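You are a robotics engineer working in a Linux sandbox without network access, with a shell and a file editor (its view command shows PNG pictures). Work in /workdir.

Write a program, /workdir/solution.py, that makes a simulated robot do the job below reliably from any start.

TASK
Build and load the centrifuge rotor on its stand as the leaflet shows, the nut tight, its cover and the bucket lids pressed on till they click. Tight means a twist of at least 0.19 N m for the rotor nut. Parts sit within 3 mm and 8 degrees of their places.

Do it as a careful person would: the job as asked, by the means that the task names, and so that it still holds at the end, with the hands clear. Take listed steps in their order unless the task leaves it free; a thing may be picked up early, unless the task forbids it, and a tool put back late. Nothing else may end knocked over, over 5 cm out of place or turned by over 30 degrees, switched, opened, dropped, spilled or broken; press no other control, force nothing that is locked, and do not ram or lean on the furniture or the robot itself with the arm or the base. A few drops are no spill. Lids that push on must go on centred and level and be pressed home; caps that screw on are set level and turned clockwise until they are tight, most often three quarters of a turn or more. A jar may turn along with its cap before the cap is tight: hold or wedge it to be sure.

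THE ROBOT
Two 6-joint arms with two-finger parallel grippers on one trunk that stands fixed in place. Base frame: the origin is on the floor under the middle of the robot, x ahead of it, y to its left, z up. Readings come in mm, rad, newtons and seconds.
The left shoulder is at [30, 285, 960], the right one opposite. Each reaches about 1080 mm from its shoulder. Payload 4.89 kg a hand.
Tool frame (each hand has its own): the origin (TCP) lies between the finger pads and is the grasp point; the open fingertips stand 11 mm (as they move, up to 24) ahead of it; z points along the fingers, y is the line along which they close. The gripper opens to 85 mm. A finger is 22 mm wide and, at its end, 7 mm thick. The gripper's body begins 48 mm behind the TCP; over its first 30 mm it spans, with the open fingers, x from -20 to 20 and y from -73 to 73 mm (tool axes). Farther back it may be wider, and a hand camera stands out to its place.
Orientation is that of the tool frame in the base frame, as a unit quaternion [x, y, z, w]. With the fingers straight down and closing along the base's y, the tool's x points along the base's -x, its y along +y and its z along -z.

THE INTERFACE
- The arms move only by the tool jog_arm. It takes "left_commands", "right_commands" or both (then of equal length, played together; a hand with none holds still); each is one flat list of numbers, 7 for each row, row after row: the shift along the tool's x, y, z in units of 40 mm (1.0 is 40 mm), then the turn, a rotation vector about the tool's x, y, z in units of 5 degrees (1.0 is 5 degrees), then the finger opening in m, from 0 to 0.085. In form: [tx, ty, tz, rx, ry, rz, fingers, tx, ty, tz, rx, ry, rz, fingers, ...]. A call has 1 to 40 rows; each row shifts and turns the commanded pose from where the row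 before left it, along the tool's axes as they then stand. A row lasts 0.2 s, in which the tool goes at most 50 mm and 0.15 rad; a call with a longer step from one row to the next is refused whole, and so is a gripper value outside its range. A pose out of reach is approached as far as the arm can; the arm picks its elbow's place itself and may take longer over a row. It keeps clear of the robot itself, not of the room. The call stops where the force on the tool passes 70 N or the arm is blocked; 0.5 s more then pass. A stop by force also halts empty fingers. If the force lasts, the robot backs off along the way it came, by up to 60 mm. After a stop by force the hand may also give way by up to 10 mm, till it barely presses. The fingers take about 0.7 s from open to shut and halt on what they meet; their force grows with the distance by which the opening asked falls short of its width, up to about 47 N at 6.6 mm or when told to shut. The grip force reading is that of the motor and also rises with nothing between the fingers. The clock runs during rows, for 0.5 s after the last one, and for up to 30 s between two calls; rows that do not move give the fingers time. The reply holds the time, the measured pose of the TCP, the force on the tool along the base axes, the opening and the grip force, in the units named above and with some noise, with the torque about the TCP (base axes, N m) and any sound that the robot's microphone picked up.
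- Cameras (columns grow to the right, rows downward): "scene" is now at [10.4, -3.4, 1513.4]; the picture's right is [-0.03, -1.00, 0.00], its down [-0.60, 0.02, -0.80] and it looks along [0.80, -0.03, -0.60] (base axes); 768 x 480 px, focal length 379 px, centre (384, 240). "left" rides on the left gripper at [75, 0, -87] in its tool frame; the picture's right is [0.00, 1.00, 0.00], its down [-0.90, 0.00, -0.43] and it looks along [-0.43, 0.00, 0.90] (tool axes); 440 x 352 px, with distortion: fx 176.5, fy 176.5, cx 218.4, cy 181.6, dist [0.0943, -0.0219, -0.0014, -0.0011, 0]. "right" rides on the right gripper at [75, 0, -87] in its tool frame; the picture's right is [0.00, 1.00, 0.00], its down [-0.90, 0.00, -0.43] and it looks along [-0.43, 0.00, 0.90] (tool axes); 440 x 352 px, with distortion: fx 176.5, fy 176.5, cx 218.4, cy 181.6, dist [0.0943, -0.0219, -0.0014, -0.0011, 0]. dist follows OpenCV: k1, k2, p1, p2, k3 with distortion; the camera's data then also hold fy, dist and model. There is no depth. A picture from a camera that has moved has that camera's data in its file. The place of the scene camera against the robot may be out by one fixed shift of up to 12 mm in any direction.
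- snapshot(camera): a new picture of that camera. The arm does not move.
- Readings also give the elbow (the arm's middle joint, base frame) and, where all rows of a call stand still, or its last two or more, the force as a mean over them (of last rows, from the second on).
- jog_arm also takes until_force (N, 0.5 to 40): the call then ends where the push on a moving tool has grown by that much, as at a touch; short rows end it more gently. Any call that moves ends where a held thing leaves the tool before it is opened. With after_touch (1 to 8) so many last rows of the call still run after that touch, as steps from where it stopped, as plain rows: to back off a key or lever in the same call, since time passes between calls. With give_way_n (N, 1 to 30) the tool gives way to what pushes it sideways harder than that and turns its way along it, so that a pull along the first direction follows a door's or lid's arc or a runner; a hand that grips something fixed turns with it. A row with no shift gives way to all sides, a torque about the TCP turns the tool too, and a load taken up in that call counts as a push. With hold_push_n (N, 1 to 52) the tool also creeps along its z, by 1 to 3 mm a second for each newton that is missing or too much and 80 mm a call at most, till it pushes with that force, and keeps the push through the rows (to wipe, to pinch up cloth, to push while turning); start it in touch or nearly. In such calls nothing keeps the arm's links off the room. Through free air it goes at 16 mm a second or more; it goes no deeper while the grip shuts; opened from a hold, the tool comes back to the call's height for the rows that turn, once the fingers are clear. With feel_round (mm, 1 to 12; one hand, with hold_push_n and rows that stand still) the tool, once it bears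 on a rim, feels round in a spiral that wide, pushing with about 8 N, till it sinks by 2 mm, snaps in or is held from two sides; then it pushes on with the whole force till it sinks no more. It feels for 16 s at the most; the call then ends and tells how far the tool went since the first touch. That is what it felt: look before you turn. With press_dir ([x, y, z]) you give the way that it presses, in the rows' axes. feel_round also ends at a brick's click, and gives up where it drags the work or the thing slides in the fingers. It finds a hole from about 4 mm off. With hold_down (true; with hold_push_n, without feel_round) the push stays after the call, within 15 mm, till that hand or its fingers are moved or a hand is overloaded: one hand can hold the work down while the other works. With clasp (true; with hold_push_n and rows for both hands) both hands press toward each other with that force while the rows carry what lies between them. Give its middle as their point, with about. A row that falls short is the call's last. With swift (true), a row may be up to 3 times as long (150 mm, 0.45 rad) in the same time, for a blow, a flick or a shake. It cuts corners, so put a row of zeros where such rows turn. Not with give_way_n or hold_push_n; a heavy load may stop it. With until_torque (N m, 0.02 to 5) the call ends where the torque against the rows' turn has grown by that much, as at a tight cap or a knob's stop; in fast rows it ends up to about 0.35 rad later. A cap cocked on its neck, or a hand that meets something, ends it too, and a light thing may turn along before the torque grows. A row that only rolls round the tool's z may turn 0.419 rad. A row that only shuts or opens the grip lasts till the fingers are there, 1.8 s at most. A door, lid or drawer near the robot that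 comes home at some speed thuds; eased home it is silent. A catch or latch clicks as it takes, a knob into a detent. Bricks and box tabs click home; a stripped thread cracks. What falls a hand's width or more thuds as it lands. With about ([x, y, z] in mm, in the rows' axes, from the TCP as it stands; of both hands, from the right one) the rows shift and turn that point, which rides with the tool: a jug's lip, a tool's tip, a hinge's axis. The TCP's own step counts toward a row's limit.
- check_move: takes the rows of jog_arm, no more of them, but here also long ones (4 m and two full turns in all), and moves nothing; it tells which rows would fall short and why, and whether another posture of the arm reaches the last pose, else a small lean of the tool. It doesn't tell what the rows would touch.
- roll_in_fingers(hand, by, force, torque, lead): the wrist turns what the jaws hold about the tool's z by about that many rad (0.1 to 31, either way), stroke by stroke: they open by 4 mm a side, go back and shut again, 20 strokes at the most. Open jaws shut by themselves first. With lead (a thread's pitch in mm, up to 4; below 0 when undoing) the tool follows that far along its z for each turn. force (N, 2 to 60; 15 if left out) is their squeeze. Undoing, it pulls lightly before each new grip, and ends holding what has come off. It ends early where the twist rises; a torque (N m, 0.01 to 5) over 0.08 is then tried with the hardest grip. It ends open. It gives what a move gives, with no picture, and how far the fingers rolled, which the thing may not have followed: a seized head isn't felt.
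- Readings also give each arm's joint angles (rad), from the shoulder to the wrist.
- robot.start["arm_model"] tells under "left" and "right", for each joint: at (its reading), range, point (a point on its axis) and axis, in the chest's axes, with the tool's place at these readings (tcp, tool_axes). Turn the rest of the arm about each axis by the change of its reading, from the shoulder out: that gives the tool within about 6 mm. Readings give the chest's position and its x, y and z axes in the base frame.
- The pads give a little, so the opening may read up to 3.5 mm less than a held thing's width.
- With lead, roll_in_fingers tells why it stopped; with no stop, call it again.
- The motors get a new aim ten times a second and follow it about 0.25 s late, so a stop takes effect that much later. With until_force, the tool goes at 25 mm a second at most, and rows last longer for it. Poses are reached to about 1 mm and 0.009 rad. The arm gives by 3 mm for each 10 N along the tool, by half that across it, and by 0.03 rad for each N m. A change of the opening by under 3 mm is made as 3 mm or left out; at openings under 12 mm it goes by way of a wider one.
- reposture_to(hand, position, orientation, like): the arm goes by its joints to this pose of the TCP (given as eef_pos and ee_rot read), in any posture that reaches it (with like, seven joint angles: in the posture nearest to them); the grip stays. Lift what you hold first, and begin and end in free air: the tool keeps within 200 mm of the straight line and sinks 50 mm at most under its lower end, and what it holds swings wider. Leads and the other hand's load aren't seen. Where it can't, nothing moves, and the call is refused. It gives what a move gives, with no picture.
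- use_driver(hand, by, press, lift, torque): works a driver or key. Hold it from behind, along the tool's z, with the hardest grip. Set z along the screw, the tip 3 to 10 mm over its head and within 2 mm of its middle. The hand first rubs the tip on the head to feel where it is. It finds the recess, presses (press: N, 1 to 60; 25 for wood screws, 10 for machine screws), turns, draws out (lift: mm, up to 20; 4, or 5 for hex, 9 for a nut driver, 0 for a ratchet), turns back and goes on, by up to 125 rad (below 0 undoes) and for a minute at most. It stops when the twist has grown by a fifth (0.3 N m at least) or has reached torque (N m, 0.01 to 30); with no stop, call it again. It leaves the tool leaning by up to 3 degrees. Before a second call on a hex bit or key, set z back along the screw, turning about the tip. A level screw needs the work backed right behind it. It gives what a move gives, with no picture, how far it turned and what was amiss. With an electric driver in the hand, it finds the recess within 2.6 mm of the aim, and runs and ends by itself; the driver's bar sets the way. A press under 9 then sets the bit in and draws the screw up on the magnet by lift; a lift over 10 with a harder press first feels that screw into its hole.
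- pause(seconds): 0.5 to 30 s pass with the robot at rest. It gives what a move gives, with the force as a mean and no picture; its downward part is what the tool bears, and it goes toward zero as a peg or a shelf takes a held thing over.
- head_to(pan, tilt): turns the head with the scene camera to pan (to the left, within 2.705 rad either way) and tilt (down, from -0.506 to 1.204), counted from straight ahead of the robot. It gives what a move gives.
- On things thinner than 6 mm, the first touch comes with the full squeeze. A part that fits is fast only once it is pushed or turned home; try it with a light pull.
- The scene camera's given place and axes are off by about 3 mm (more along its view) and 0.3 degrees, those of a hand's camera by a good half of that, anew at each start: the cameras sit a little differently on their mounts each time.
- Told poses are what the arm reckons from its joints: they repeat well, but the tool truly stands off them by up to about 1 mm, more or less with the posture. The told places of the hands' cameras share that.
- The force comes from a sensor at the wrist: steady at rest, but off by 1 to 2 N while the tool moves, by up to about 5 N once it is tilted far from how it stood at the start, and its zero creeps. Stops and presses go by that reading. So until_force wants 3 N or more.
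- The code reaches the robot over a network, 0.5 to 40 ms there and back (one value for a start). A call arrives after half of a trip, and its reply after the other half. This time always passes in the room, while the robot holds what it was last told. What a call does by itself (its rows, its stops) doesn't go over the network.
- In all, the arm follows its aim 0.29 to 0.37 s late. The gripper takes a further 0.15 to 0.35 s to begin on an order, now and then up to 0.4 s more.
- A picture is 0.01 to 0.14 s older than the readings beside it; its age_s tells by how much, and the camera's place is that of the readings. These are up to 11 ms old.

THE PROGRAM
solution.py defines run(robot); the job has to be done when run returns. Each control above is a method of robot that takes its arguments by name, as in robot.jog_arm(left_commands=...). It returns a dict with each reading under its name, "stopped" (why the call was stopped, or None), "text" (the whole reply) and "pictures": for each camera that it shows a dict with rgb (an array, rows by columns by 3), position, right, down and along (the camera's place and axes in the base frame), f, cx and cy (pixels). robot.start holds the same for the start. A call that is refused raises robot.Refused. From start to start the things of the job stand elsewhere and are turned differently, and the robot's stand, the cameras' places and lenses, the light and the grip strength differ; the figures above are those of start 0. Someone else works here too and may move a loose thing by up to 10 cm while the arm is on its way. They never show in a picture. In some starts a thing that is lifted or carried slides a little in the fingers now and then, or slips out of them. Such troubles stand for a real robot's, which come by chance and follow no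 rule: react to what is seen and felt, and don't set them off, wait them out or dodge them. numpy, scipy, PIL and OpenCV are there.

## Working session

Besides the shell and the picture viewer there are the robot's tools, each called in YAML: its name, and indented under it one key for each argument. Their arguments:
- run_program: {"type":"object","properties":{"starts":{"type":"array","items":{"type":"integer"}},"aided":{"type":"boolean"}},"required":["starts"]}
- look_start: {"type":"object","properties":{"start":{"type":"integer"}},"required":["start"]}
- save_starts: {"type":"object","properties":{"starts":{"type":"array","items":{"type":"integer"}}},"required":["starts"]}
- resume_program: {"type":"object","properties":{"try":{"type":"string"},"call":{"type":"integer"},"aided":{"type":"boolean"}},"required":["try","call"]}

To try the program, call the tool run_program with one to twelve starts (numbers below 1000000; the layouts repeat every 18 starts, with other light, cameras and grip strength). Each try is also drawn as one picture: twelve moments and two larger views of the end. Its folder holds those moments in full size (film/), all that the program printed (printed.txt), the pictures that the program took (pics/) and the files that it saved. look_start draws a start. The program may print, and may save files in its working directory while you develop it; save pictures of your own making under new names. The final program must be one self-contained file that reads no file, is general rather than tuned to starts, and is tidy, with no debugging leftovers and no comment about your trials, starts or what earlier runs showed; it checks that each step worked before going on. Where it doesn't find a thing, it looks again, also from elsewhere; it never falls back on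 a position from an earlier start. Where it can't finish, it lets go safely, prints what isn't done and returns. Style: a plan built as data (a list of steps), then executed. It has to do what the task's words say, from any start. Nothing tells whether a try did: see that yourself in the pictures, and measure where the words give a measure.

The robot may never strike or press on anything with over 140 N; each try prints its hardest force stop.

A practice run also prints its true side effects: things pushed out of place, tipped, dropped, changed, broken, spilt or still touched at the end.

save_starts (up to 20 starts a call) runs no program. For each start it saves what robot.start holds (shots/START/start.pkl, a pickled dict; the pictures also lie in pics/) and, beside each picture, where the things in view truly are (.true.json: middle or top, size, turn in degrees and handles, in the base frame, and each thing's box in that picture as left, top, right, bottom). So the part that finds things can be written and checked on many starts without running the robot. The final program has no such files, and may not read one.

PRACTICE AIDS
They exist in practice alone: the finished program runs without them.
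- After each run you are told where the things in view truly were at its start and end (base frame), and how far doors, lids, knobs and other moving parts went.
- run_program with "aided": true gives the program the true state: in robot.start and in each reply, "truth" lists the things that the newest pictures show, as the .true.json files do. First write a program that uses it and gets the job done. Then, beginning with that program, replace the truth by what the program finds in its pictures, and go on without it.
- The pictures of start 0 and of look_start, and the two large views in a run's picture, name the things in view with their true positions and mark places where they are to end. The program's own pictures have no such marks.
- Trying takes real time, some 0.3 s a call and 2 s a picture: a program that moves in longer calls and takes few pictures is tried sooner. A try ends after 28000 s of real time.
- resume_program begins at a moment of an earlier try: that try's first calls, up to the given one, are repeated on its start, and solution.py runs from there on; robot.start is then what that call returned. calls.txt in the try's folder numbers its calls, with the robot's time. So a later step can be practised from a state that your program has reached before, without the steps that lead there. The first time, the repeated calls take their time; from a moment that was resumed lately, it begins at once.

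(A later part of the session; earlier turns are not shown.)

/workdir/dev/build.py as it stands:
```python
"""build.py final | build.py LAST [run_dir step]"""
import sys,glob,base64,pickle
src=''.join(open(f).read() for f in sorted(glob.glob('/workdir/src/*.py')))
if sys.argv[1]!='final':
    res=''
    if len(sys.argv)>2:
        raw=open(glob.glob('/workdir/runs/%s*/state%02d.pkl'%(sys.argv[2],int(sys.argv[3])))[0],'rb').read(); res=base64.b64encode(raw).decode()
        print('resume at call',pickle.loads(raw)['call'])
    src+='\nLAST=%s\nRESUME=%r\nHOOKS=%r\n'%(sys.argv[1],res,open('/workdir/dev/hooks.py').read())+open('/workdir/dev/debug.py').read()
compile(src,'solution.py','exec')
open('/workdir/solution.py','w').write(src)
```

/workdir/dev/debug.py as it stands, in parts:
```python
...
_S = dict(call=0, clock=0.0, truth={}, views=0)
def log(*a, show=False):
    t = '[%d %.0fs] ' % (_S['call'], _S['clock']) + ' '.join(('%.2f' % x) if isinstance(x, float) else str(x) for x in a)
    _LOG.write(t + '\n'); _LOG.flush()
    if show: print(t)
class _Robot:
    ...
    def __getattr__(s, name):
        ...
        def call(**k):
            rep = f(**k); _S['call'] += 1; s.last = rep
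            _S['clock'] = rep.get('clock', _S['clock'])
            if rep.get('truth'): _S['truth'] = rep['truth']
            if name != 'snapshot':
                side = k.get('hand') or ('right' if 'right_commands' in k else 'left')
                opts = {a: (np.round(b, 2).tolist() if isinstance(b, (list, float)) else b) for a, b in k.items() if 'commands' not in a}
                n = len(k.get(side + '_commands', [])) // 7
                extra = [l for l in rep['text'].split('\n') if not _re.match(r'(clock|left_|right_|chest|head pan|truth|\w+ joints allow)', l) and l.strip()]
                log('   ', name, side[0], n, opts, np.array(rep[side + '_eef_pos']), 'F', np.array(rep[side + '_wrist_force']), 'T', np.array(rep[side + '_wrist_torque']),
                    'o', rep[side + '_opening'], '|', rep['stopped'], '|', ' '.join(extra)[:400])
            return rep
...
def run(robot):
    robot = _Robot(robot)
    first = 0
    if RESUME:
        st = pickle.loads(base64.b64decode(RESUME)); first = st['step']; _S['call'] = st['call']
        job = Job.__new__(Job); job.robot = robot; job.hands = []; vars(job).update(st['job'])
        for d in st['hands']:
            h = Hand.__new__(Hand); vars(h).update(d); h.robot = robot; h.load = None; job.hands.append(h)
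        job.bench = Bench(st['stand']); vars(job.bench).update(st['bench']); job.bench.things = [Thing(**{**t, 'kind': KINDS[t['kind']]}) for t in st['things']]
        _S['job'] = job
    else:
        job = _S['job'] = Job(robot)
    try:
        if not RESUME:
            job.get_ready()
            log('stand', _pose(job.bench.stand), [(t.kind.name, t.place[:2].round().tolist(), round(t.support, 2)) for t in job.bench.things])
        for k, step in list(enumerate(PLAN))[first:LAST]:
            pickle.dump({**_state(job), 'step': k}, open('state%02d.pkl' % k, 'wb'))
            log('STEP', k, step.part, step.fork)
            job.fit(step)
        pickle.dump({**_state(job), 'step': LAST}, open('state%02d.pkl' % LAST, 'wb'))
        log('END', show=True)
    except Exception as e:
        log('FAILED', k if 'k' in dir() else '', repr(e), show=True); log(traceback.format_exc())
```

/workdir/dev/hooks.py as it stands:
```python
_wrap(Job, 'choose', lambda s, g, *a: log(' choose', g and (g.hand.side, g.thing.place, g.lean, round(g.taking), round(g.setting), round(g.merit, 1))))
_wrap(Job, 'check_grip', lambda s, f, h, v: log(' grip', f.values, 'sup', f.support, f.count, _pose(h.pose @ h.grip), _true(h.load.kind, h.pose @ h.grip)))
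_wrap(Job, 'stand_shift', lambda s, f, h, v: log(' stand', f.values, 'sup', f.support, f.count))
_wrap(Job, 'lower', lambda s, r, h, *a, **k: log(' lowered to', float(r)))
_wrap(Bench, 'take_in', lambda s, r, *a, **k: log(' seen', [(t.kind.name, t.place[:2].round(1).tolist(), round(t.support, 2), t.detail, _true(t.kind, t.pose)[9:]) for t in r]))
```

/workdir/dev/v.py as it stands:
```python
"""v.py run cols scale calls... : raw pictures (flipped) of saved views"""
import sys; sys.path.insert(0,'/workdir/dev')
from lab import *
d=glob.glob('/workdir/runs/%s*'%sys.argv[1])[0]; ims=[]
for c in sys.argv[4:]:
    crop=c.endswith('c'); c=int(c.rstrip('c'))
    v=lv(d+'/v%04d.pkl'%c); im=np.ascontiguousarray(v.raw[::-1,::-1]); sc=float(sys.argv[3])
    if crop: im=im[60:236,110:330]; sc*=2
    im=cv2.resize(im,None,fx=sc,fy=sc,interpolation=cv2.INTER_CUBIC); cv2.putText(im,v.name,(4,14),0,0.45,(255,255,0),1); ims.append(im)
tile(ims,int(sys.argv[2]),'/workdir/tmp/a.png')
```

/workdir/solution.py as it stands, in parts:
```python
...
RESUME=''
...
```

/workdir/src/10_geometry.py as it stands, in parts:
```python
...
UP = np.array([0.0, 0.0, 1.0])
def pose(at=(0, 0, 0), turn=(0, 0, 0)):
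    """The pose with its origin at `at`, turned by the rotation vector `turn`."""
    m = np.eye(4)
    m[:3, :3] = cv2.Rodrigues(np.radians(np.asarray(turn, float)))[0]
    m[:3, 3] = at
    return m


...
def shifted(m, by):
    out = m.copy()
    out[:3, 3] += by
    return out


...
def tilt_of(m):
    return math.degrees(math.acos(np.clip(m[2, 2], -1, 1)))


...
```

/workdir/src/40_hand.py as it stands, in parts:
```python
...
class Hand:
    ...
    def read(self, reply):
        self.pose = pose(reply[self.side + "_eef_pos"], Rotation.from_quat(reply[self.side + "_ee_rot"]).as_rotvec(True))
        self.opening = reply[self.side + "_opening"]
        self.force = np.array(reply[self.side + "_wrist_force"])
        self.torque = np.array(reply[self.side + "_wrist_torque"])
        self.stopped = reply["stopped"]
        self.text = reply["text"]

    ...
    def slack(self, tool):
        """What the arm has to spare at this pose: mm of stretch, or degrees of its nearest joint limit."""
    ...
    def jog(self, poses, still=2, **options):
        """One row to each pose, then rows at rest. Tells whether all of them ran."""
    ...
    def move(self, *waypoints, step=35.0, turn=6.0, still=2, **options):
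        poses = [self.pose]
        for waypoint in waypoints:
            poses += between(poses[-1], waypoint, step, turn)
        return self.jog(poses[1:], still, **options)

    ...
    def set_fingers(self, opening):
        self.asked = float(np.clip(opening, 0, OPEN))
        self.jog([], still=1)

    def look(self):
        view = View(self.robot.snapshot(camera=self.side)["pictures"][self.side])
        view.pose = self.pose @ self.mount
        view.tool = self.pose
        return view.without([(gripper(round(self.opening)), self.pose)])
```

```bash
cd /workdir && sed -n '/STEP 0/,$p' runs/008_start0/log.txt | grep -v 'look ' | cut -c1-300
```

```text
[25 67s] STEP 0 rotor None
[25 67s]  choose ('left', array([693.73, 325.8 , 899.2 ]), 3, 9, 0, np.float64(36.9))
[26 74s]     jog_arm l 17 {} [692.7 325.9 972.9] F [0.  0.6 0.4] T [-0.07  0.02  0.  ] o 79.20 | None | 
[27 74s]  seen [('rotor', [694.1, 324.3], 0.76, 469, '[-1.09 -0.32  0.77] dyaw 0.0 tilt 0')]
[28 78s]     jog_arm l 3 {} [694.4 324.2 971.2] F [0.  0.6 0.4] T [-0.07  0.   -0.01] o 79.20 | None | 
[29 81s]     jog_arm l 13 {'until_force': 8} [693.8 324.2 920.8] F [ 0.6  0.4 -0.1] T [-0.04  0.07 -0.01] o 79.20 | None | 
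[30 83s]     jog_arm l 1 {} [693.6 324.3 920.8] F [-0.5  0.7  0.2] T [ 0.05 -0.17  0.08] o 62.30 | None | 
[31 84s]     jog_arm l 3 {} [693.3 324.  928.2] F [ 0.2  0.4 -4.1] T [-0.04  0.01 -0.02] o 62.30 | None | 
[32 86s]     jog_arm l 6 {} [693.9 324.4 965.7] F [ 0.   1.2 -4.8] T [-0.15  0.   -0.04] o 62.30 | None | 
[33 86s]  grip [ 0.14  0.28 -0.44  0.1   0.05  0.01] sup 0.67 509 [694.19 324.64 944.56] yaw 9.0 tilt 0.1 true-est [-0.2  -0.67  0.44] dyaw 0.0 tilt 0
[34 92s]     jog_arm l 23 {} [ 822.1   49.3 1046.6] F [ 0.3  0.3 -3.5] T [-0.03  0.05  0.01] o 62.30 | None | 
[35 92s]  grip [-0.63 -0.06  0.5   0.12 -0.68  0.06] sup 0.62 502 [ 822.99   49.43 1024.98] yaw 0.3 tilt 0.4 true-est [-0.91  0.51  1.02] dyaw -0.3 tilt 0
[35 92s]  stand [-0.52  0.26  0.71] sup 0.84 118
[36 93s]     jog_arm l 3 {} [ 819.6   49.4 1043.5] F [-0.2 -0.3 -3.4] T [ 0.04 -0.02  0.  ] o 62.30 | None | 
[37 94s]     jog_arm l 3 {} [ 819.3   50.1 1043.8] F [ 0.5  0.7 -4.1] T [-0.08  0.07 -0.02] o 62.30 | None | 
[38 96s]     jog_arm l 3 {} [ 819.7   49.8 1043.8] F [ 0.3  0.9 -3.7] T [-0.12  0.06 -0.01] o 62.30 | None | 
[39 96s]  grip [ 0.03  0.03 -0.16  0.02 -0.08  0.01] sup 0.62 505 [ 820.43   50.09 1022.34] yaw 0.2 tilt 0.1 true-est [-1.42 -0.06  0.66] dyaw -0.2 tilt 1
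[39 96s]  stand [-0.99  0.81  1.09] sup 0.87 117
[40 97s]     jog_arm l 3 {} [ 819.7   49.8 1043.8] F [ 0.1  0.7 -3.9] T [-0.09  0.02  0.  ] o 62.30 | None | 
[41 98s]     jog_arm l 3 {} [ 819.    50.6 1043.9] F [ 0.2  0.2 -4.2] T [-0.02  0.03 -0.02] o 62.30 | None | 
[42 100s]     jog_arm l 3 {} [ 819.4   49.5 1043.3] F [ 0.   0.2 -4.2] T [-0.01  0.01 -0.01] o 62.30 | None | 
[43 106s]     jog_arm l 28 {'until_force': 6} [820.5  50.  987. ] F [-0.3  0.7 -1.2] T [-0.09 -0.01  0.01] o 62.30 | stopped in row 28 (left hand): the force on the tool changed by as much as was asked; the commanded pose now lies on the row's line, as far along as the tool got | stopped in row 28 (
[43 106s]  lowered to -0.83
[44 107s]     jog_arm l 1 {} [819.9  50.2 987.1] F [0.4 0.7 0.3] T [-0.08  0.05  0.  ] o 78.80 | None | 
[45 110s]     jog_arm l 9 {} [ 819.9   50.1 1037.8] F [ 0.3  0.4 -0.5] T [-0.04  0.05 -0.02] o 78.80 | None | 
[46 110s] STEP 1 washer None
[46 110s]  choose ('left', array([697.47,  80.41, 899.24]), 3, -10, -30, np.float64(23.6))
[47 115s]     jog_arm l 13 {} [697.2  80.3 951.1] F [0.4 0.1 0.9] T [-0.01  0.05  0.01] o 48.10 | None | 
[48 115s]  seen [('cover', [718.8, -49.4], 1.0, 47, '[-1.84  1.39  0.33] dyaw 0.0 tilt 0'), ('washer', [697.8, 80.3], 1.0, 56, '[-0.76 -0.31  0.85] dyaw 0.0 tilt 0'), ('nut', [737.6, 170.0], 0.73, 79, '[-1.57 -1.97  0.27] dyaw 0.0 tilt 0')]
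[49 116s]     jog_arm l 3 {} [697.2  80.3 951.1] F [0.1 0.3 0.8] T [-0.03  0.01  0.  ] o 48.10 | None | 
[50 118s]     jog_arm l 8 {'until_force': 8} [698.1  80.4 923.7] F [0.1 0.6 0.6] T [-0.07  0.04  0.01] o 48.10 | None | 
[51 120s]     jog_arm l 3 {} [697.   80.2 923.7] F [0.4 0.6 0.7] T [-0.08  0.05  0.  ] o 48.10 | None | 
[52 121s]     jog_arm l 1 {} [697.   80.2 924. ] F [0.2 0.4 1.1] T [-0.07  0.05 -0.01] o 31.90 | None | 
[53 122s]     jog_arm l 3 {} [697.   80.4 931.4] F [-0.3 -0.1 -0.9] T [ 0.03 -0.04 -0.01] o 31.90 | None | 
[54 124s]     jog_arm l 6 {} [696.6  80.5 968.7] F [ 0.3  0.4 -0.7] T [-0.05  0.04 -0.03] o 31.90 | None | 
[55 124s]  grip [ 0.44  0.03 -0.32  0.02 -0.23 -0.  ] sup 1.00 40 [696.9   80.64 944.15] yaw 0.0 tilt 0.2 true-est [-0.89  0.36  0.85] dyaw 0.0 tilt 0
[56 128s]     jog_arm l 16 {} [ 821.8   49.8 1049.7] F [-0.2  0.8 -0.5] T [-0.11 -0.03 -0.01] o 31.90 | None | 
[57 128s]  grip [ 0.06  0.24 -0.03  0.02 -0.17 -0.  ] sup 0.95 40 [ 821.95   50.06 1025.18] yaw -19.8 tilt 0.2 true-est [-0.96 -0.07 -0.18] dyaw 0.0 tilt 1
[57 128s]  stand [-0.8  0.  -0.8] sup 0.75 464
[58 130s]     jog_arm l 4 {} [ 819.7   48.7 1044.6] F [0.  0.7 0. ] T [-0.08  0.    0.  ] o 31.90 | None | 
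[59 131s]     jog_arm l 3 {} [ 819.8   49.8 1045.4] F [-0.3  0.4  0.2] T [-0.04 -0.02  0.  ] o 31.90 | None | 
[60 132s]     jog_arm l 3 {} [ 820.    48.6 1045.1] F [-0.5  0.7  0. ] T [-0.08 -0.06  0.  ] o 31.90 | None | 
[61 132s]  grip [ 0.09 -0.03 -0.05  0.01 -0.22 -0.  ] sup 1.00 40 [ 820.06   48.88 1020.63] yaw -19.8 tilt 0.3 true-est [-1.06  0.11  0.37] dyaw 0.0 tilt 1
[61 132s]  stand [-0.64 -0.13 -0.96] sup 0.73 463
[62 134s]     jog_arm l 3 {} [ 820.8   49.8 1045.1] F [ 0.3  0.6 -0.5] T [-0.08  0.04  0.  ] o 31.90 | None | 
[63 135s]     jog_arm l 3 {} [ 819.8   48.5 1045. ] F [0.2 0.7 0.1] T [-0.08  0.03 -0.02] o 31.90 | None | 
[64 136s]     jog_arm l 3 {} [ 820.9   48.9 1043.8] F [-0.2  0.9  0. ] T [-0.13 -0.02  0.  ] o 31.90 | None | 
[65 141s]     jog_arm l 20 {'until_force': 6} [ 821.    49.2 1022.3] F [0.4 0.3 1.5] T [-0.06  0.03  0.  ] o 31.90 | stopped in row 20 (left hand): the force on the tool changed by as much as was asked; the commanded pose now lies on the row's line, as far along as the tool got | stopped in row 20 (
[65 141s]  lowered to 1.51
[66 142s]     jog_arm l 1 {} [ 820.9   49.2 1022.3] F [0.2 0.1 0.8] T [-0.01  0.03  0.  ] o 48.50 | None | 
[67 144s]     jog_arm l 6 {} [ 821.2   49.3 1048.8] F [ 0.1  0.4 -0.6] T [-0.05  0.03 -0.01] o 48.50 | None | 
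[68 144s] STEP 2 nut None
[68 144s]  choose ('left', array([737.57, 169.97, 899.23]), 0, -30, -30, np.float64(31.7))
[69 148s]     jog_arm l 14 {} [737.3 169.7 965.9] F [0.  0.2 1. ] T [-0.01  0.    0.02] o 45.60 | None | 
[70 148s]  seen [('nut', [736.5, 168.3], 0.63, 97, '[-0.48 -0.27  0.2 ] dyaw 0.0 tilt 0')]
[71 149s]     jog_arm l 3 {} [736.4 168.3 965.7] F [-0.2  0.4  0.3] T [-0.04 -0.02  0.01] o 45.60 | None | 
[72 152s]     jog_arm l 11 {'until_force': 8} [736.4 168.5 924.9] F [-0.2 -0.2  1. ] T [ 0.05 -0.03  0.  ] o 45.60 | None | 
[73 154s]     jog_arm l 1 {} [736.4 168.4 925. ] F [-0.5 -0.3  0.9] T [ 0.06 -0.09  0.01] o 29.60 | None | 
[74 156s]     jog_arm l 3 {} [736.2 168.4 932.4] F [-0.2  0.4 -1.5] T [-0.04 -0.04 -0.01] o 29.60 | None | 
[75 158s]     jog_arm l 6 {} [736.5 168.2 970. ] F [-0.3  0.5 -1.4] T [-0.04 -0.03 -0.01] o 29.60 | None | 
[76 158s]  grip [-1.24  0.16  0.61  0.    0.14  0.  ] sup 0.73 81 [737.77 167.59 943.69] yaw -0.0 tilt 0.2 true-est [-1.77  0.44  1.81] dyaw 0.0 tilt 0
[77 162s]     jog_arm l 16 {} [ 820.5   49.4 1050.6] F [-0.1  0.9 -0.7] T [-0.11 -0.02  0.  ] o 29.60 | None | 
[78 162s]  grip [-0.06 -0.05  0.27 -0.    0.52  0.  ] sup 0.71 84 [ 821.73   48.74 1024.02] yaw -0.0 tilt 0.7 true-est [-1.83  1.34  1.48] dyaw 0.0 tilt 0
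[78 162s]  stand [-0.66 -0.48 -0.89] sup 0.99 125
[79 163s]     jog_arm l 3 {} [ 818.3   50.7 1047.1] F [ 0.   0.1 -0.8] T [0.01 0.   0.  ] o 29.60 | None | 
[80 164s]     jog_arm l 3 {} [ 819.6   49.4 1046.8] F [-0.3  0.3 -0.5] T [-0.01 -0.06  0.01] o 29.60 | None | 
[81 165s]     jog_arm l 3 {} [ 818.7   50.  1047.2] F [-0.4  0.4 -0.6] T [-0.06 -0.08  0.  ] o 29.60 | None | 
[82 168s]     jog_arm l 16 {'until_force': 4} [ 819.4   50.3 1036.9] F [0.3 0.2 0.4] T [0.06 0.   0.  ] o 29.30 | stopped in row 8 (left hand): the force on the tool changed by as much as was asked; the commanded pose now lies on the row's line, as far along as the tool got | stopped in row 8 (left 
[82 168s]  lowered to 7.95
[83 236s]     roll_in_fingers l 0 {'hand': 'left', 'by': 31, 'force': 20, 'torque': 0.3, 'lead': 1.25} [ 820.8   48.9 1033.1] F [-0.3  0.7  0.3] T [-0.07 -0.04 -0.01] o 44.10 | None | fingers rolled: 18.151 strokes: 7
[84 302s]     roll_in_fingers l 0 {'hand': 'left', 'by': 31, 'force': 20, 'torque': 0.3, 'lead': 1.25} [ 819.7   49.9 1029.8] F [ 0.2  1.1 -0.3] T [-0.13  0.02  0.  ] o 42.00 | None | fingers rolled: 15.708 strokes: 6
[85 338s]     roll_in_fingers l 0 {'hand': 'left', 'by': 31, 'force': 20, 'torque': 0.3, 'lead': 1.25} [ 820.    50.  1029.1] F [0.5 0.7 0.2] T [-0.07  0.07 -0.01] o 42.00 | the twist at the wrist rose to the torque asked for | fingers rolled: 3.491 strokes: 4 stopped: the twist at the wrist rose to
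[86 339s]     jog_arm l 1 {} [ 820.    50.  1029.1] F [0.  0.7 0. ] T [-0.07 -0.01 -0.02] o 46.00 | None | 
[87 341s]     jog_arm l 8 {} [ 820.2   50.1 1069.4] F [-0.2  0.2 -0.3] T [ 0.   -0.04 -0.01] o 46.00 | None | 
[88 341s] STEP 3 cover None
[88 341s]  choose ('left', array([718.84, -49.39, 899.17]), 3, 30, -30, np.float64(31.8))
[89 347s]     jog_arm l 18 {} [718.2 -49.6 957.8] F [0.1 0.6 0.1] T [-0.05  0.01  0.  ] o 46.00 | None | 
[90 347s]  seen [('lid', [650.4, -124.1], 0.57, 268, ''), ('sleeve', [789.8, -131.4], 0.95, 102, '[-0.79  0.42  0.16] dyaw 0.0 tilt 0'), ('cover', [718.2, -47.8], 0.94, 54, '[-1.24 -0.16  0.49] dyaw 0.0 tilt 0')]
[91 348s]     jog_arm l 3 {} [718.4 -48.5 958.3] F [ 0.   0.8 -0.1] T [-0.08  0.    0.01] o 46.00 | None | 
[92 351s]     jog_arm l 9 {'until_force': 8} [717.6 -48.4 925.5] F [-0.1  0.6  0.3] T [-0.07 -0.02  0.  ] o 46.00 | None | 
[93 352s]     jog_arm l 3 {} [717.4 -47.4 924.8] F [0.4 0.4 0.3] T [-0.05  0.05  0.01] o 46.00 | None | 
[94 353s]     jog_arm l 3 {} [718.1 -48.4 924.4] F [-0.5  0.9  0.1] T [-0.1  -0.07 -0.01] o 46.00 | None | 
[95 354s]     jog_arm l 3 {} [718.3 -48.5 925.3] F [0.  0.5 0.2] T [-0.06  0.   -0.03] o 46.00 | None | 
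[96 356s]     jog_arm l 1 {} [717.8 -48.5 925.4] F [0.  0.7 0.2] T [-0.07 -0.01 -0.02] o 28.90 | None | 
[97 357s]     jog_arm l 3 {} [718.  -48.5 934.3] F [ 0.1  0.7 -0.2] T [-0.08  0.01 -0.02] o 28.90 | None | 
[98 359s]     jog_arm l 6 {} [718.3 -48.5 970.6] F [ 0.3  0.4 -0.5] T [-0.04  0.04 -0.02] o 28.90 | None | 
[99 359s]  grip [ 0.32  0.18 -1.03 -0.01 -0.59  0.  ] sup 1.00 36 [718.46 -48.06 945.22] yaw -0.0 tilt 0.6 true-est [-0.41  0.1  -0.72] dyaw 0.0 tilt 0
[100 364s]     jog_arm l 20 {} [ 819.9   49.7 1061.7] F [0.  0.4 0.1] T [-0.04  0.    0.01] o 28.90 | None | 
[101 364s]  grip [ 0.35 -0.09  0.11 -0.01 -0.26  0.  ] sup 1.00 36 [ 819.81   49.9  1036.19] yaw -59.4 tilt 0.4 true-est [0.22 0.06 0.31] dyaw 0.0 tilt 1
[101 364s]  stand [-0.82 -0.67 -0.8 ] sup 1.00 126
[102 366s]     jog_arm l 3 {} [ 820.2   48.6 1056.8] F [ 0.2  0.7 -0.2] T [-0.08  0.03 -0.01] o 28.90 | None | 
[103 367s]     jog_arm l 3 {} [ 820.4   48.6 1057.2] F [ 0.3  0.5 -0.1] T [-0.06  0.05 -0.01] o 28.90 | None | 
[104 368s]     jog_arm l 3 {} [ 820.4   48.6 1057.1] F [ 0.4  0.4 -0.1] T [-0.05  0.06 -0.01] o 28.90 | None | 
[105 370s]     jog_arm l 15 {'until_force': 4} [ 820.5   49.1 1048.4] F [ 0.1  1.5 -0.1] T [-0.06  0.03 -0.01] o 28.90 | stopped in row 7 (left hand): the force on the tool changed by as much as was asked; the commanded pose now lies on the row's line, as far along as the tool got | stopped in row 7
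[105 370s]  lowered to 7.42
[106 374s]     jog_arm l 15 {'hold_push_n': 50, 'press_dir': [0.04, -0.01, 1.0]} [ 820.3   49.7 1041.4] F [ 0.   2.9 49.8] T [0.01 0.11 0.05] o 28.30 | None | heard: snap
[107 376s]     jog_arm l 1 {} [ 820.2   49.8 1041.6] F [ 0.2  0.1 -0.1] T [-0.01  0.02  0.  ] o 45.60 | None | heard: pop
[108 378s]     jog_arm l 7 {} [ 821.1   48.  1044.9] F [ 0.   0.3 -0.7] T [-0.03  0.01 -0.01] o 45.60 | None | 
[109 378s] END
```

```bash
cd /workdir && tail -6 runs/008_start0/calls.txt | cut -c1-400; python3 dev/v.py 008 3 0.9 39 61c 78c 87 88c 109c 2>&1 | tail -1;  ls runs/008_start0/v*.pkl | tr '\n' ' ' | sed 's/runs.008_start0.//g'
```

```text
104 368.3 s jog_arm
105 370.2 s jog_arm
106 373.9 s jog_arm
107 376.2 s jog_arm
108 378.3 s jog_arm
109 378.3 s snapshot
FileNotFoundError: [Errno 2] No such file or directory: '/workdir/runs/008_start0/v0087.pkl'
v0006.pkl v0008.pkl v0010.pkl v0012.pkl v0014.pkl v0017.pkl v0019.pkl v0021.pkl v0023.pkl v0025.pkl v0027.pkl v0033.pkl v0035.pkl v0039.pkl v0046.pkl v0048.pkl v0055.pkl v0057.pkl v0061.pkl v0068.pkl v0070.pkl v0076.pkl v0078.pkl v0088.pkl v0090.pkl v0099.pkl v0101.pkl v0109.pkl 
```

```bash
cd /workdir && python3 dev/v.py 008 3 0.9 39 61c 78c 88c 101c 109c
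```

```text
(no output)
```

View /workdir/tmp/a.png

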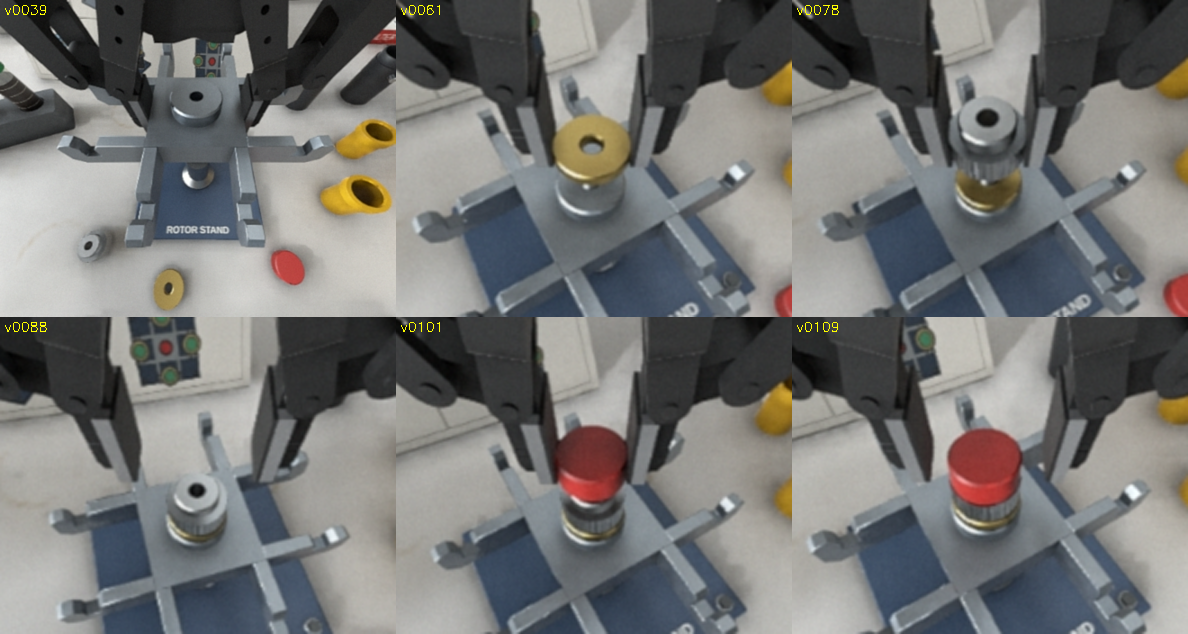

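```bash
cd /workdir && python3 - <<'E'
s=open('dev/debug.py').read()
s=s.replace("    try:\n        if not RESUME:","    try:\n        if 'experiment' in globals():\n            for h in job.hands: h.read(robot.start)\n            return experiment(job, robot, *job.hands)\n        if not RESUME:")
s=s.replace("'|', rep['stopped'], '|', ' '.join(extra)[:400])","'|', _re.sub(r'; the commanded pose now lies.*?got', '', ' '.join(extra))[:400])")
open('dev/debug.py','w').write(s)
s=open('dev/build.py').read()
s=s.replace("open('/workdir/dev/hooks.py').read())","open('/workdir/dev/hooks.py').read()+(open('/workdir/tmp/exp.py').read() if 'exp' in sys.argv else ''))")
open('dev/build.py','w').write(s)
E
cat > tmp/exp.py <<'E'
def experiment(job,robot,L,R):
    L.asked=0
    def cover():
        L.look(); log('truth',[(t['centre'],t['foot_top_z'],t['tilt']) for t in _S['truth'] if 'cover' in t['name']])
    L.jog([], still=15, hold_push_n=50, press_dir=[float(v) for v in -L.pose[2, :3]]); log(L.text)
    cover()
    for k in range(3): L.read(robot.pause(seconds=0.5)); cover()
    L.set_fingers(45); cover()
    log('slack',L.slack(L.pose),L.slack(shifted(L.pose,UP*33)))
    L.move(shifted(L.pose,UP*33),step=8); log(L.text)
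E
python3 dev/build.py 4 008 3 exp
```

```text
resume at call 88
```

resume_program:
  try: "008_start0"
  call: 105
  aided: true

```text
start 0: the program ran to its end; ended at 382 s after 11 calls; force stops 0; side effects: none; picture: runs/009_start0/film.png
truly, at the start (base frame, mm): centrifuge rotor middle [693.0, 324.0, 916.0], turned -81.0 degrees; clamp washer middle [697.0, 80.0, 903.0], turned -97.0 degrees; rotor bucket middle [967.0, -128.0, 939.0], turned -112.0 degrees; tube sleeve middle [868.0, -181.0, 923.0], turned -119.0 degrees; crude oil tube middle [854.0, 449.0, 956.0], turned -67.0 degrees; rotor bucket middle [977.0, -231.0, 939.0], turned -100.0 degrees; tube sleeve middle [789.0, -131.0, 923.0], turned -98.0 degrees; crude oil tube middle [876.0, 397.0, 956.0], turned -67.0 degrees; rotor bucket middle [931.0, -310.0, 939.0], turned -95.0 degrees; tube sleeve middle [823.0, -263.0, 923.0], turned -91.0 degrees; crude oil tube middle [898.0, 346.0, 956.0], turned -67.0 degrees; rotor bucket middle [847.0, -429.0, 939.0], turned -113.0 degrees; tube sleeve middle [746.0, -260.0, 923.0], turned -100.0 degrees; crude oil tube middle [920.0, 295.0, 956.0], turned -67.0 degrees; rotor nut middle [736.0, 168.0, 910.0], turned -83.0 degrees; nut cover middle [717.0, -48.0, 906.0], turned -66.0 degrees
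truly, at the end (base frame, mm): centrifuge rotor middle [820.0, 50.0, 982.0], turned -89.0 degrees; clamp washer middle [820.0, 50.0, 1001.0], turned -117.0 degrees; rotor bucket middle [967.0, -128.0, 939.0], turned -112.0 degrees; tube sleeve middle [868.0, -181.0, 923.0], turned -119.0 degrees; crude oil tube middle [854.0, 449.0, 956.0], turned -67.0 degrees; rotor bucket middle [977.0, -231.0, 939.0], turned -100.0 degrees; tube sleeve middle [789.0, -131.0, 923.0], turned -98.0 degrees; crude oil tube middle [876.0, 397.0, 956.0], turned -67.0 degrees; rotor bucket middle [931.0, -310.0, 939.0], turned -95.0 degrees; tube sleeve middle [823.0, -263.0, 923.0], turned -91.0 degrees; crude oil tube middle [898.0, 346.0, 956.0], turned -67.0 degrees; rotor bucket middle [847.0, -429.0, 939.0], turned -113.0 degrees; tube sleeve middle [746.0, -260.0, 923.0], turned -100.0 degrees; crude oil tube middle [920.0, 295.0, 956.0], turned -67.0 degrees; rotor nut middle [820.0, 50.0, 1015.0], turned -83.0 degrees; nut cover middle [820.0, 50.0, 1026.0], turned -130.0 degrees
```

```bash
cd /workdir && cat runs/009*/log.txt | grep -v 'look \|^right_\|^chest\|^head' | cut -c1-300
```

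```text
[89 374s]     jog_arm l 15 {'hold_push_n': 50, 'press_dir': [0.04, -0.01, 1.0]} [ 820.    49.7 1041.2] F [ 0.   2.9 49.8] T [0.01 0.11 0.05] o 28.30 | heard: snap
[89 374s] clock: 373.9
left_eef_pos: [820.0, 49.7, 1041.2]
left_ee_rot: [0.255, 0.966, -0.008, 0.032]
left_wrist_force: [0.0, 2.9, 49.8]
left_mean force: [-0.1, 3.41, 38.28]
left_wrist_torque: [0.01, 0.11, 0.05]
left_opening: 28.3
left_gripper_force: 46.8
left_joint angles: [0.29, 0.894, 0.0, 0.552, 1.51, 1.557, -0.227]
left_elbow: [376.1, 319.1, 1226.0]
left joints allow a turn about the tool's z of: [2.793, -3.142]
heard: snap
[90 374s] truth [([820.0, 50.0, 1025.0], [1018.0, 1031.0], 0)]
[91 375s]     pause l 0 {'seconds': 0.5} [ 820.    49.7 1041.2] F [-0.1  3.7 50.2] T [-0.1   0.14  0.05] o 28.30 | 
[92 375s] truth [([820.0, 50.0, 1025.0], [1018.0, 1031.0], 0)]
[93 376s]     pause l 0 {'seconds': 0.5} [ 820.    49.7 1041.2] F [-0.3  3.5 50.1] T [-0.06  0.08  0.05] o 28.30 | 
[94 376s] truth [([820.0, 50.0, 1025.0], [1018.0, 1031.0], 0)]
[95 377s]     pause l 0 {'seconds': 0.5} [ 820.    49.7 1041.2] F [-0.3  3.8 50.1] T [-0.11  0.09  0.05] o 28.30 | 
[96 377s] truth [([820.0, 50.0, 1025.0], [1018.0, 1031.0], 0)]
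[97 380s]     jog_arm l 1 {} [ 820.    49.6 1042.5] F [0.  0.3 0.4] T [-0.01  0.01  0.01] o 45.20 | heard: pop
[98 380s] truth [([820.0, 50.0, 1026.0], [1020.0, 1033.0], 0)]
[98 380s] slack 30.23 16.32
[99 382s]     jog_arm l 7 {} [ 821.1   47.7 1045.5] F [ 0.4  0.3 -0.1] T [-0.02  0.05 -0.02] o 45.60 | 
[99 382s] clock: 382.0
left_eef_pos: [821.1, 47.7, 1045.5]
left_ee_rot: [0.255, 0.967, -0.006, 0.022]
left_wrist_force: [0.4, 0.3, -0.1]
left_mean force: [0.13, 0.4, -0.1]
left_wrist_torque: [-0.02, 0.05, -0.02]
left_opening: 45.6
left_gripper_force: 0.1
left_joint angles: [0.293, 0.925, 0.0, 0.473, 1.442, 1.56, -0.223]
left_elbow: [383.0, 314.9, 1215.1]
left joints allow a turn about the tool's z of: [2.793, -3.142]
```

```bash
cd /workdir && cat > tmp/exp.py <<'E'
def experiment(job,robot,L,R):
    L.asked=0
    def cover():
        L.look(); log('truth',[(t['centre'],t['foot_top_z'],t['tilt']) for t in _S['truth'] if 'cover' in t['name']], 'lean %.2f'%(180-tilt_of(L.pose)))
    L.jog([], still=15, hold_push_n=50, press_dir=[float(v) for v in -L.pose[2, :3]])
    cover()
    for k in range(3): L.jog([],still=1); cover()
    L.set_fingers(45); cover()
    for k in range(4): L.move(shifted(L.pose,UP*8),step=8); cover()
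    L.read(robot.pause(seconds=2))
    L.move(shifted(L.pose,UP*-20),step=8); cover()
    L.move(shifted(L.pose,UP*20),step=8); cover()
E
python3 dev/build.py 4 008 3 exp
```

```text
resume at call 88
```

resume_program:
  try: "008_start0"
  call: 105
  aided: true

```text
start 0: the program ran to its end; ended at 390 s after 23 calls; force stops 0; side effects: none; picture: runs/010_start0/film.png
truly, at the start (base frame, mm): centrifuge rotor middle [693.0, 324.0, 916.0], turned -81.0 degrees; clamp washer middle [697.0, 80.0, 903.0], turned -97.0 degrees; rotor bucket middle [967.0, -128.0, 939.0], turned -112.0 degrees; tube sleeve middle [868.0, -181.0, 923.0], turned -119.0 degrees; crude oil tube middle [854.0, 449.0, 956.0], turned -67.0 degrees; rotor bucket middle [977.0, -231.0, 939.0], turned -100.0 degrees; tube sleeve middle [789.0, -131.0, 923.0], turned -98.0 degrees; crude oil tube middle [876.0, 397.0, 956.0], turned -67.0 degrees; rotor bucket middle [931.0, -310.0, 939.0], turned -95.0 degrees; tube sleeve middle [823.0, -263.0, 923.0], turned -91.0 degrees; crude oil tube middle [898.0, 346.0, 956.0], turned -67.0 degrees; rotor bucket middle [847.0, -429.0, 939.0], turned -113.0 degrees; tube sleeve middle [746.0, -260.0, 923.0], turned -100.0 degrees; crude oil tube middle [920.0, 295.0, 956.0], turned -67.0 degrees; rotor nut middle [736.0, 168.0, 910.0], turned -83.0 degrees; nut cover middle [717.0, -48.0, 906.0], turned -66.0 degrees
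truly, at the end (base frame, mm): centrifuge rotor middle [820.0, 50.0, 982.0], turned -89.0 degrees; clamp washer middle [820.0, 50.0, 1001.0], turned -117.0 degrees; rotor bucket middle [967.0, -128.0, 939.0], turned -112.0 degrees; tube sleeve middle [868.0, -181.0, 923.0], turned -119.0 degrees; crude oil tube middle [854.0, 449.0, 956.0], turned -67.0 degrees; rotor bucket middle [977.0, -231.0, 939.0], turned -100.0 degrees; tube sleeve middle [789.0, -131.0, 923.0], turned -98.0 degrees; crude oil tube middle [876.0, 397.0, 956.0], turned -67.0 degrees; rotor bucket middle [931.0, -310.0, 939.0], turned -95.0 degrees; tube sleeve middle [823.0, -263.0, 923.0], turned -91.0 degrees; crude oil tube middle [898.0, 346.0, 956.0], turned -67.0 degrees; rotor bucket middle [847.0, -429.0, 939.0], turned -113.0 degrees; tube sleeve middle [746.0, -260.0, 923.0], turned -100.0 degrees; crude oil tube middle [920.0, 295.0, 956.0], turned -67.0 degrees; rotor nut middle [820.0, 50.0, 1015.0], turned -83.0 degrees; nut cover middle [820.0, 50.0, 1026.0], turned -130.0 degrees
```

```bash
cd /workdir && cat runs/010*/log.txt | grep -v 'look \|^right_\|^chest\|^head' | cut -c1-300
```

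```text
[89 374s]     jog_arm l 15 {'hold_push_n': 50, 'press_dir': [0.04, -0.01, 1.0]} [ 820.    49.7 1041.2] F [-0.5  3.5 49.9] T [-0.06  0.07  0.04] o 28.30 | heard: snap
[90 374s] truth [([820.0, 50.0, 1025.0], [1018.0, 1031.0], 0)] lean 3.78
[91 375s]     jog_arm l 1 {} [ 820.    49.7 1041.2] F [-0.4  3.8 49.9] T [-0.09  0.07  0.04] o 28.30 | 
[92 375s] truth [([820.0, 50.0, 1025.0], [1018.0, 1031.0], 0)] lean 3.78
[93 376s]     jog_arm l 1 {} [ 820.    49.7 1041.2] F [-0.2  3.3 49.9] T [-0.04  0.09  0.05] o 28.30 | 
[94 376s] truth [([820.0, 50.0, 1025.0], [1018.0, 1031.0], 0)] lean 3.87
[95 377s]     jog_arm l 1 {} [ 820.    49.7 1041.2] F [ 0.   3.4 49.7] T [-0.05  0.12  0.05] o 28.30 | 
[96 377s] truth [([820.0, 50.0, 1025.0], [1018.0, 1031.0], 0)] lean 3.87
[97 379s]     jog_arm l 1 {} [ 820.1   49.7 1040.7] F [0.2 0.2 0.3] T [ 0.    0.03 -0.01] o 45.60 | heard: pop
[98 379s] truth [([820.0, 50.0, 1026.0], [1020.0, 1033.0], 0)] lean 3.67
[99 380s]     jog_arm l 3 {} [ 820.3   48.6 1020.7] F [0.5 0.5 0.7] T [-0.04  0.08  0.01] o 45.60 | 
[100 380s] truth [([820.0, 50.0, 1026.0], [1020.0, 1033.0], 0)] lean 2.64
[101 382s]     jog_arm l 3 {} [ 820.5   48.7 1028.5] F [ 0.1  0.8 -0.3] T [-0.1   0.01 -0.03] o 45.60 | 
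[102 382s] truth [([820.0, 50.0, 1026.0], [1020.0, 1033.0], 0)] lean 2.64
[103 383s]     jog_arm l 3 {} [ 820.6   47.8 1036.3] F [ 0.   0.6 -0.1] T [-0.06  0.02 -0.03] o 45.60 | 
[104 383s] truth [([820.0, 50.0, 1026.0], [1020.0, 1033.0], 0)] lean 2.64
[105 384s]     jog_arm l 3 {} [ 820.6   48.  1044.3] F [0.4 0.5 0.2] T [-0.04  0.06  0.01] o 45.60 | 
[106 384s] truth [([820.0, 50.0, 1026.0], [1020.0, 1033.0], 0)] lean 2.64
[107 387s]     pause l 0 {'seconds': 2} [ 820.6   48.  1044.3] F [0.4 0.3 0.4] T [-0.01  0.07  0.  ] o 45.60 | 
[108 388s]     jog_arm l 5 {} [ 820.6   47.8 1024.4] F [0.  0.7 0.7] T [-0.08  0.01  0.  ] o 45.60 | 
[109 388s] truth [([820.0, 50.0, 1026.0], [1020.0, 1033.0], 0)] lean 2.64
[110 390s]     jog_arm l 5 {} [ 820.7   47.9 1044.1] F [ 0.1  0.6 -0.3] T [-0.07  0.02 -0.02] o 45.60 | 
[111 390s] truth [([820.0, 50.0, 1026.0], [1020.0, 1033.0], 0)] lean 2.64
```

```bash
cd /workdir && cat > tmp/exp.py <<'E'
def experiment(job,robot,L,R):
    L.asked=0
    def cover():
        L.look(); log('truth',[(t['centre'],t['foot_top_z'],t['tilt']) for t in _S['truth'] if 'cover' in t['name']], 'lean %.2f'%(180-tilt_of(L.pose)))
    d=lambda:[float(v) for v in -L.pose[2, :3]]
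    for f in (8,14,20,30,40,50,30,15,6,2):
        L.jog([], still=10, hold_push_n=f, press_dir=d()); cover()
    L.set_fingers(45); cover()
    for k in range(2): L.move(shifted(L.pose,UP*8),step=8); cover()
E
python3 dev/build.py 4 008 3 exp
```

```text
resume at call 88
```

resume_program:
  try: "008_start0"
  call: 105
  aided: true

```text
start 0: the program ran to its end; ended at 401 s after 26 calls; force stops 0; side effects: none; picture: runs/011_start0/film.png
truly, at the start (base frame, mm): centrifuge rotor middle [693.0, 324.0, 916.0], turned -81.0 degrees; clamp washer middle [697.0, 80.0, 903.0], turned -97.0 degrees; rotor bucket middle [967.0, -128.0, 939.0], turned -112.0 degrees; tube sleeve middle [868.0, -181.0, 923.0], turned -119.0 degrees; crude oil tube middle [854.0, 449.0, 956.0], turned -67.0 degrees; rotor bucket middle [977.0, -231.0, 939.0], turned -100.0 degrees; tube sleeve middle [789.0, -131.0, 923.0], turned -98.0 degrees; crude oil tube middle [876.0, 397.0, 956.0], turned -67.0 degrees; rotor bucket middle [931.0, -310.0, 939.0], turned -95.0 degrees; tube sleeve middle [823.0, -263.0, 923.0], turned -91.0 degrees; crude oil tube middle [898.0, 346.0, 956.0], turned -67.0 degrees; rotor bucket middle [847.0, -429.0, 939.0], turned -113.0 degrees; tube sleeve middle [746.0, -260.0, 923.0], turned -100.0 degrees; crude oil tube middle [920.0, 295.0, 956.0], turned -67.0 degrees; rotor nut middle [736.0, 168.0, 910.0], turned -83.0 degrees; nut cover middle [717.0, -48.0, 906.0], turned -66.0 degrees
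truly, at the end (base frame, mm): centrifuge rotor middle [820.0, 50.0, 982.0], turned -89.0 degrees; clamp washer middle [820.0, 50.0, 1001.0], turned -117.0 degrees; rotor bucket middle [967.0, -128.0, 939.0], turned -112.0 degrees; tube sleeve middle [868.0, -181.0, 923.0], turned -119.0 degrees; crude oil tube middle [854.0, 449.0, 956.0], turned -67.0 degrees; rotor bucket middle [977.0, -231.0, 939.0], turned -100.0 degrees; tube sleeve middle [789.0, -131.0, 923.0], turned -98.0 degrees; crude oil tube middle [876.0, 397.0, 956.0], turned -67.0 degrees; rotor bucket middle [931.0, -310.0, 939.0], turned -95.0 degrees; tube sleeve middle [823.0, -263.0, 923.0], turned -91.0 degrees; crude oil tube middle [898.0, 346.0, 956.0], turned -67.0 degrees; rotor bucket middle [847.0, -429.0, 939.0], turned -113.0 degrees; tube sleeve middle [746.0, -260.0, 923.0], turned -100.0 degrees; crude oil tube middle [920.0, 295.0, 956.0], turned -67.0 degrees; rotor nut middle [820.0, 50.0, 1015.0], turned -83.0 degrees; nut cover middle [820.0, 50.0, 1025.0], turned -134.0 degrees
```

```bash
cd /workdir && cat runs/011*/log.txt | grep -v 'look \|^right_\|^chest\|^head' | cut -c1-300
```

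```text
[89 373s]     jog_arm l 10 {'hold_push_n': 8, 'press_dir': [0.04, -0.01, 1.0]} [ 820.4   49.2 1045. ] F [-0.2  3.3  7.7] T [ 0.01  0.   -0.01] o 28.90 | 
[90 373s] truth [([820.0, 50.0, 1026.0], [1019.0, 1033.0], 1)] lean 2.70
[91 376s]     jog_arm l 10 {'hold_push_n': 14, 'press_dir': [0.05, -0.0, 1.0]} [ 820.3   49.2 1044.9] F [-0.2  3.2 14.5] T [0.06 0.04 0.  ] o 28.90 | 
[92 376s] truth [([820.0, 50.0, 1026.0], [1019.0, 1032.0], 0)] lean 2.81
[93 378s]     jog_arm l 10 {'hold_push_n': 20, 'press_dir': [0.05, -0.0, 1.0]} [ 820.4   49.7 1043.8] F [-0.6  3.3 17.7] T [-0.02  0.07  0.04] o 28.90 | heard: snap
[94 378s] truth [([820.0, 50.0, 1025.0], [1018.0, 1031.0], 0)] lean 2.83
[95 381s]     jog_arm l 10 {'hold_push_n': 30, 'press_dir': [0.05, -0.0, 1.0]} [ 820.4   49.7 1041.5] F [ 0.1  3.2 29.2] T [-0.02  0.03  0.05] o 28.30 | 
[96 381s] truth [([820.0, 50.0, 1025.0], [1018.0, 1031.0], 0)] lean 3.17
[97 384s]     jog_arm l 10 {'hold_push_n': 40, 'press_dir': [0.06, -0.0, 1.0]} [ 820.3   49.7 1041.2] F [-0.8  3.9 40. ] T [-0.08  0.08  0.04] o 28.30 | 
[98 384s] truth [([820.0, 50.0, 1025.0], [1018.0, 1031.0], 0)] lean 3.64
[99 387s]     jog_arm l 10 {'hold_push_n': 50, 'press_dir': [0.06, -0.0, 1.0]} [ 820.2   49.8 1041.1] F [ 0.   3.7 50.6] T [-0.11  0.11  0.04] o 28.30 | 
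[100 387s] truth [([820.0, 50.0, 1025.0], [1018.0, 1031.0], 0)] lean 3.89
[101 389s]     jog_arm l 10 {'hold_push_n': 30, 'press_dir': [0.07, -0.0, 1.0]} [ 820.4   49.7 1041.2] F [-0.9  3.6 30.4] T [-0.09  0.04  0.05] o 28.30 | 
[102 389s] truth [([820.0, 50.0, 1025.0], [1018.0, 1031.0], 0)] lean 3.42
[103 392s]     jog_arm l 10 {'hold_push_n': 15, 'press_dir': [0.06, -0.0, 1.0]} [ 820.6   49.6 1041.3] F [-0.9  3.9 15.8] T [-0.14  0.02  0.04] o 28.30 | 
[104 392s] truth [([820.0, 50.0, 1025.0], [1018.0, 1031.0], 0)] lean 2.86
[105 395s]     jog_arm l 10 {'hold_push_n': 6, 'press_dir': [0.05, 0.0, 1.0]} [ 820.7   49.2 1041.6] F [-0.5  2.8  6.5] T [-0.02 -0.05  0.  ] o 28.30 | heard: pop
[106 395s] truth [([820.0, 50.0, 1025.0], [1019.0, 1032.0], 0)] lean 2.59
[107 397s]     jog_arm l 10 {'hold_push_n': 2, 'press_dir': [0.05, -0.0, 1.0]} [ 820.9   49.1 1041.7] F [-0.2  3.9  2.6] T [-0.06 -0.02  0.  ] o 28.30 | 
[108 397s] truth [([820.0, 50.0, 1025.0], [1019.0, 1032.0], 0)] lean 2.36
[109 399s]     jog_arm l 1 {} [ 820.8   48.  1040.8] F [-0.2  0.4  0.4] T [-0.03 -0.01 -0.01] o 45.20 | heard: snap
[110 399s] truth [([820.0, 50.0, 1025.0], [1018.0, 1031.0], 0)] lean 2.36
[111 400s]     jog_arm l 3 {} [ 820.7   48.  1049.2] F [ 0.3  0.7 -0.5] T [-0.07  0.05 -0.01] o 45.20 | 
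[112 400s] truth [([820.0, 50.0, 1025.0], [1018.0, 1031.0], 0)] lean 2.36
[113 401s]     jog_arm l 3 {} [ 820.4   48.1 1056.5] F [-0.2  0.2 -0.3] T [-0.02 -0.02 -0.01] o 45.20 | 
[114 401s] truth [([820.0, 50.0, 1025.0], [1018.0, 1031.0], 0)] lean 2.36
```

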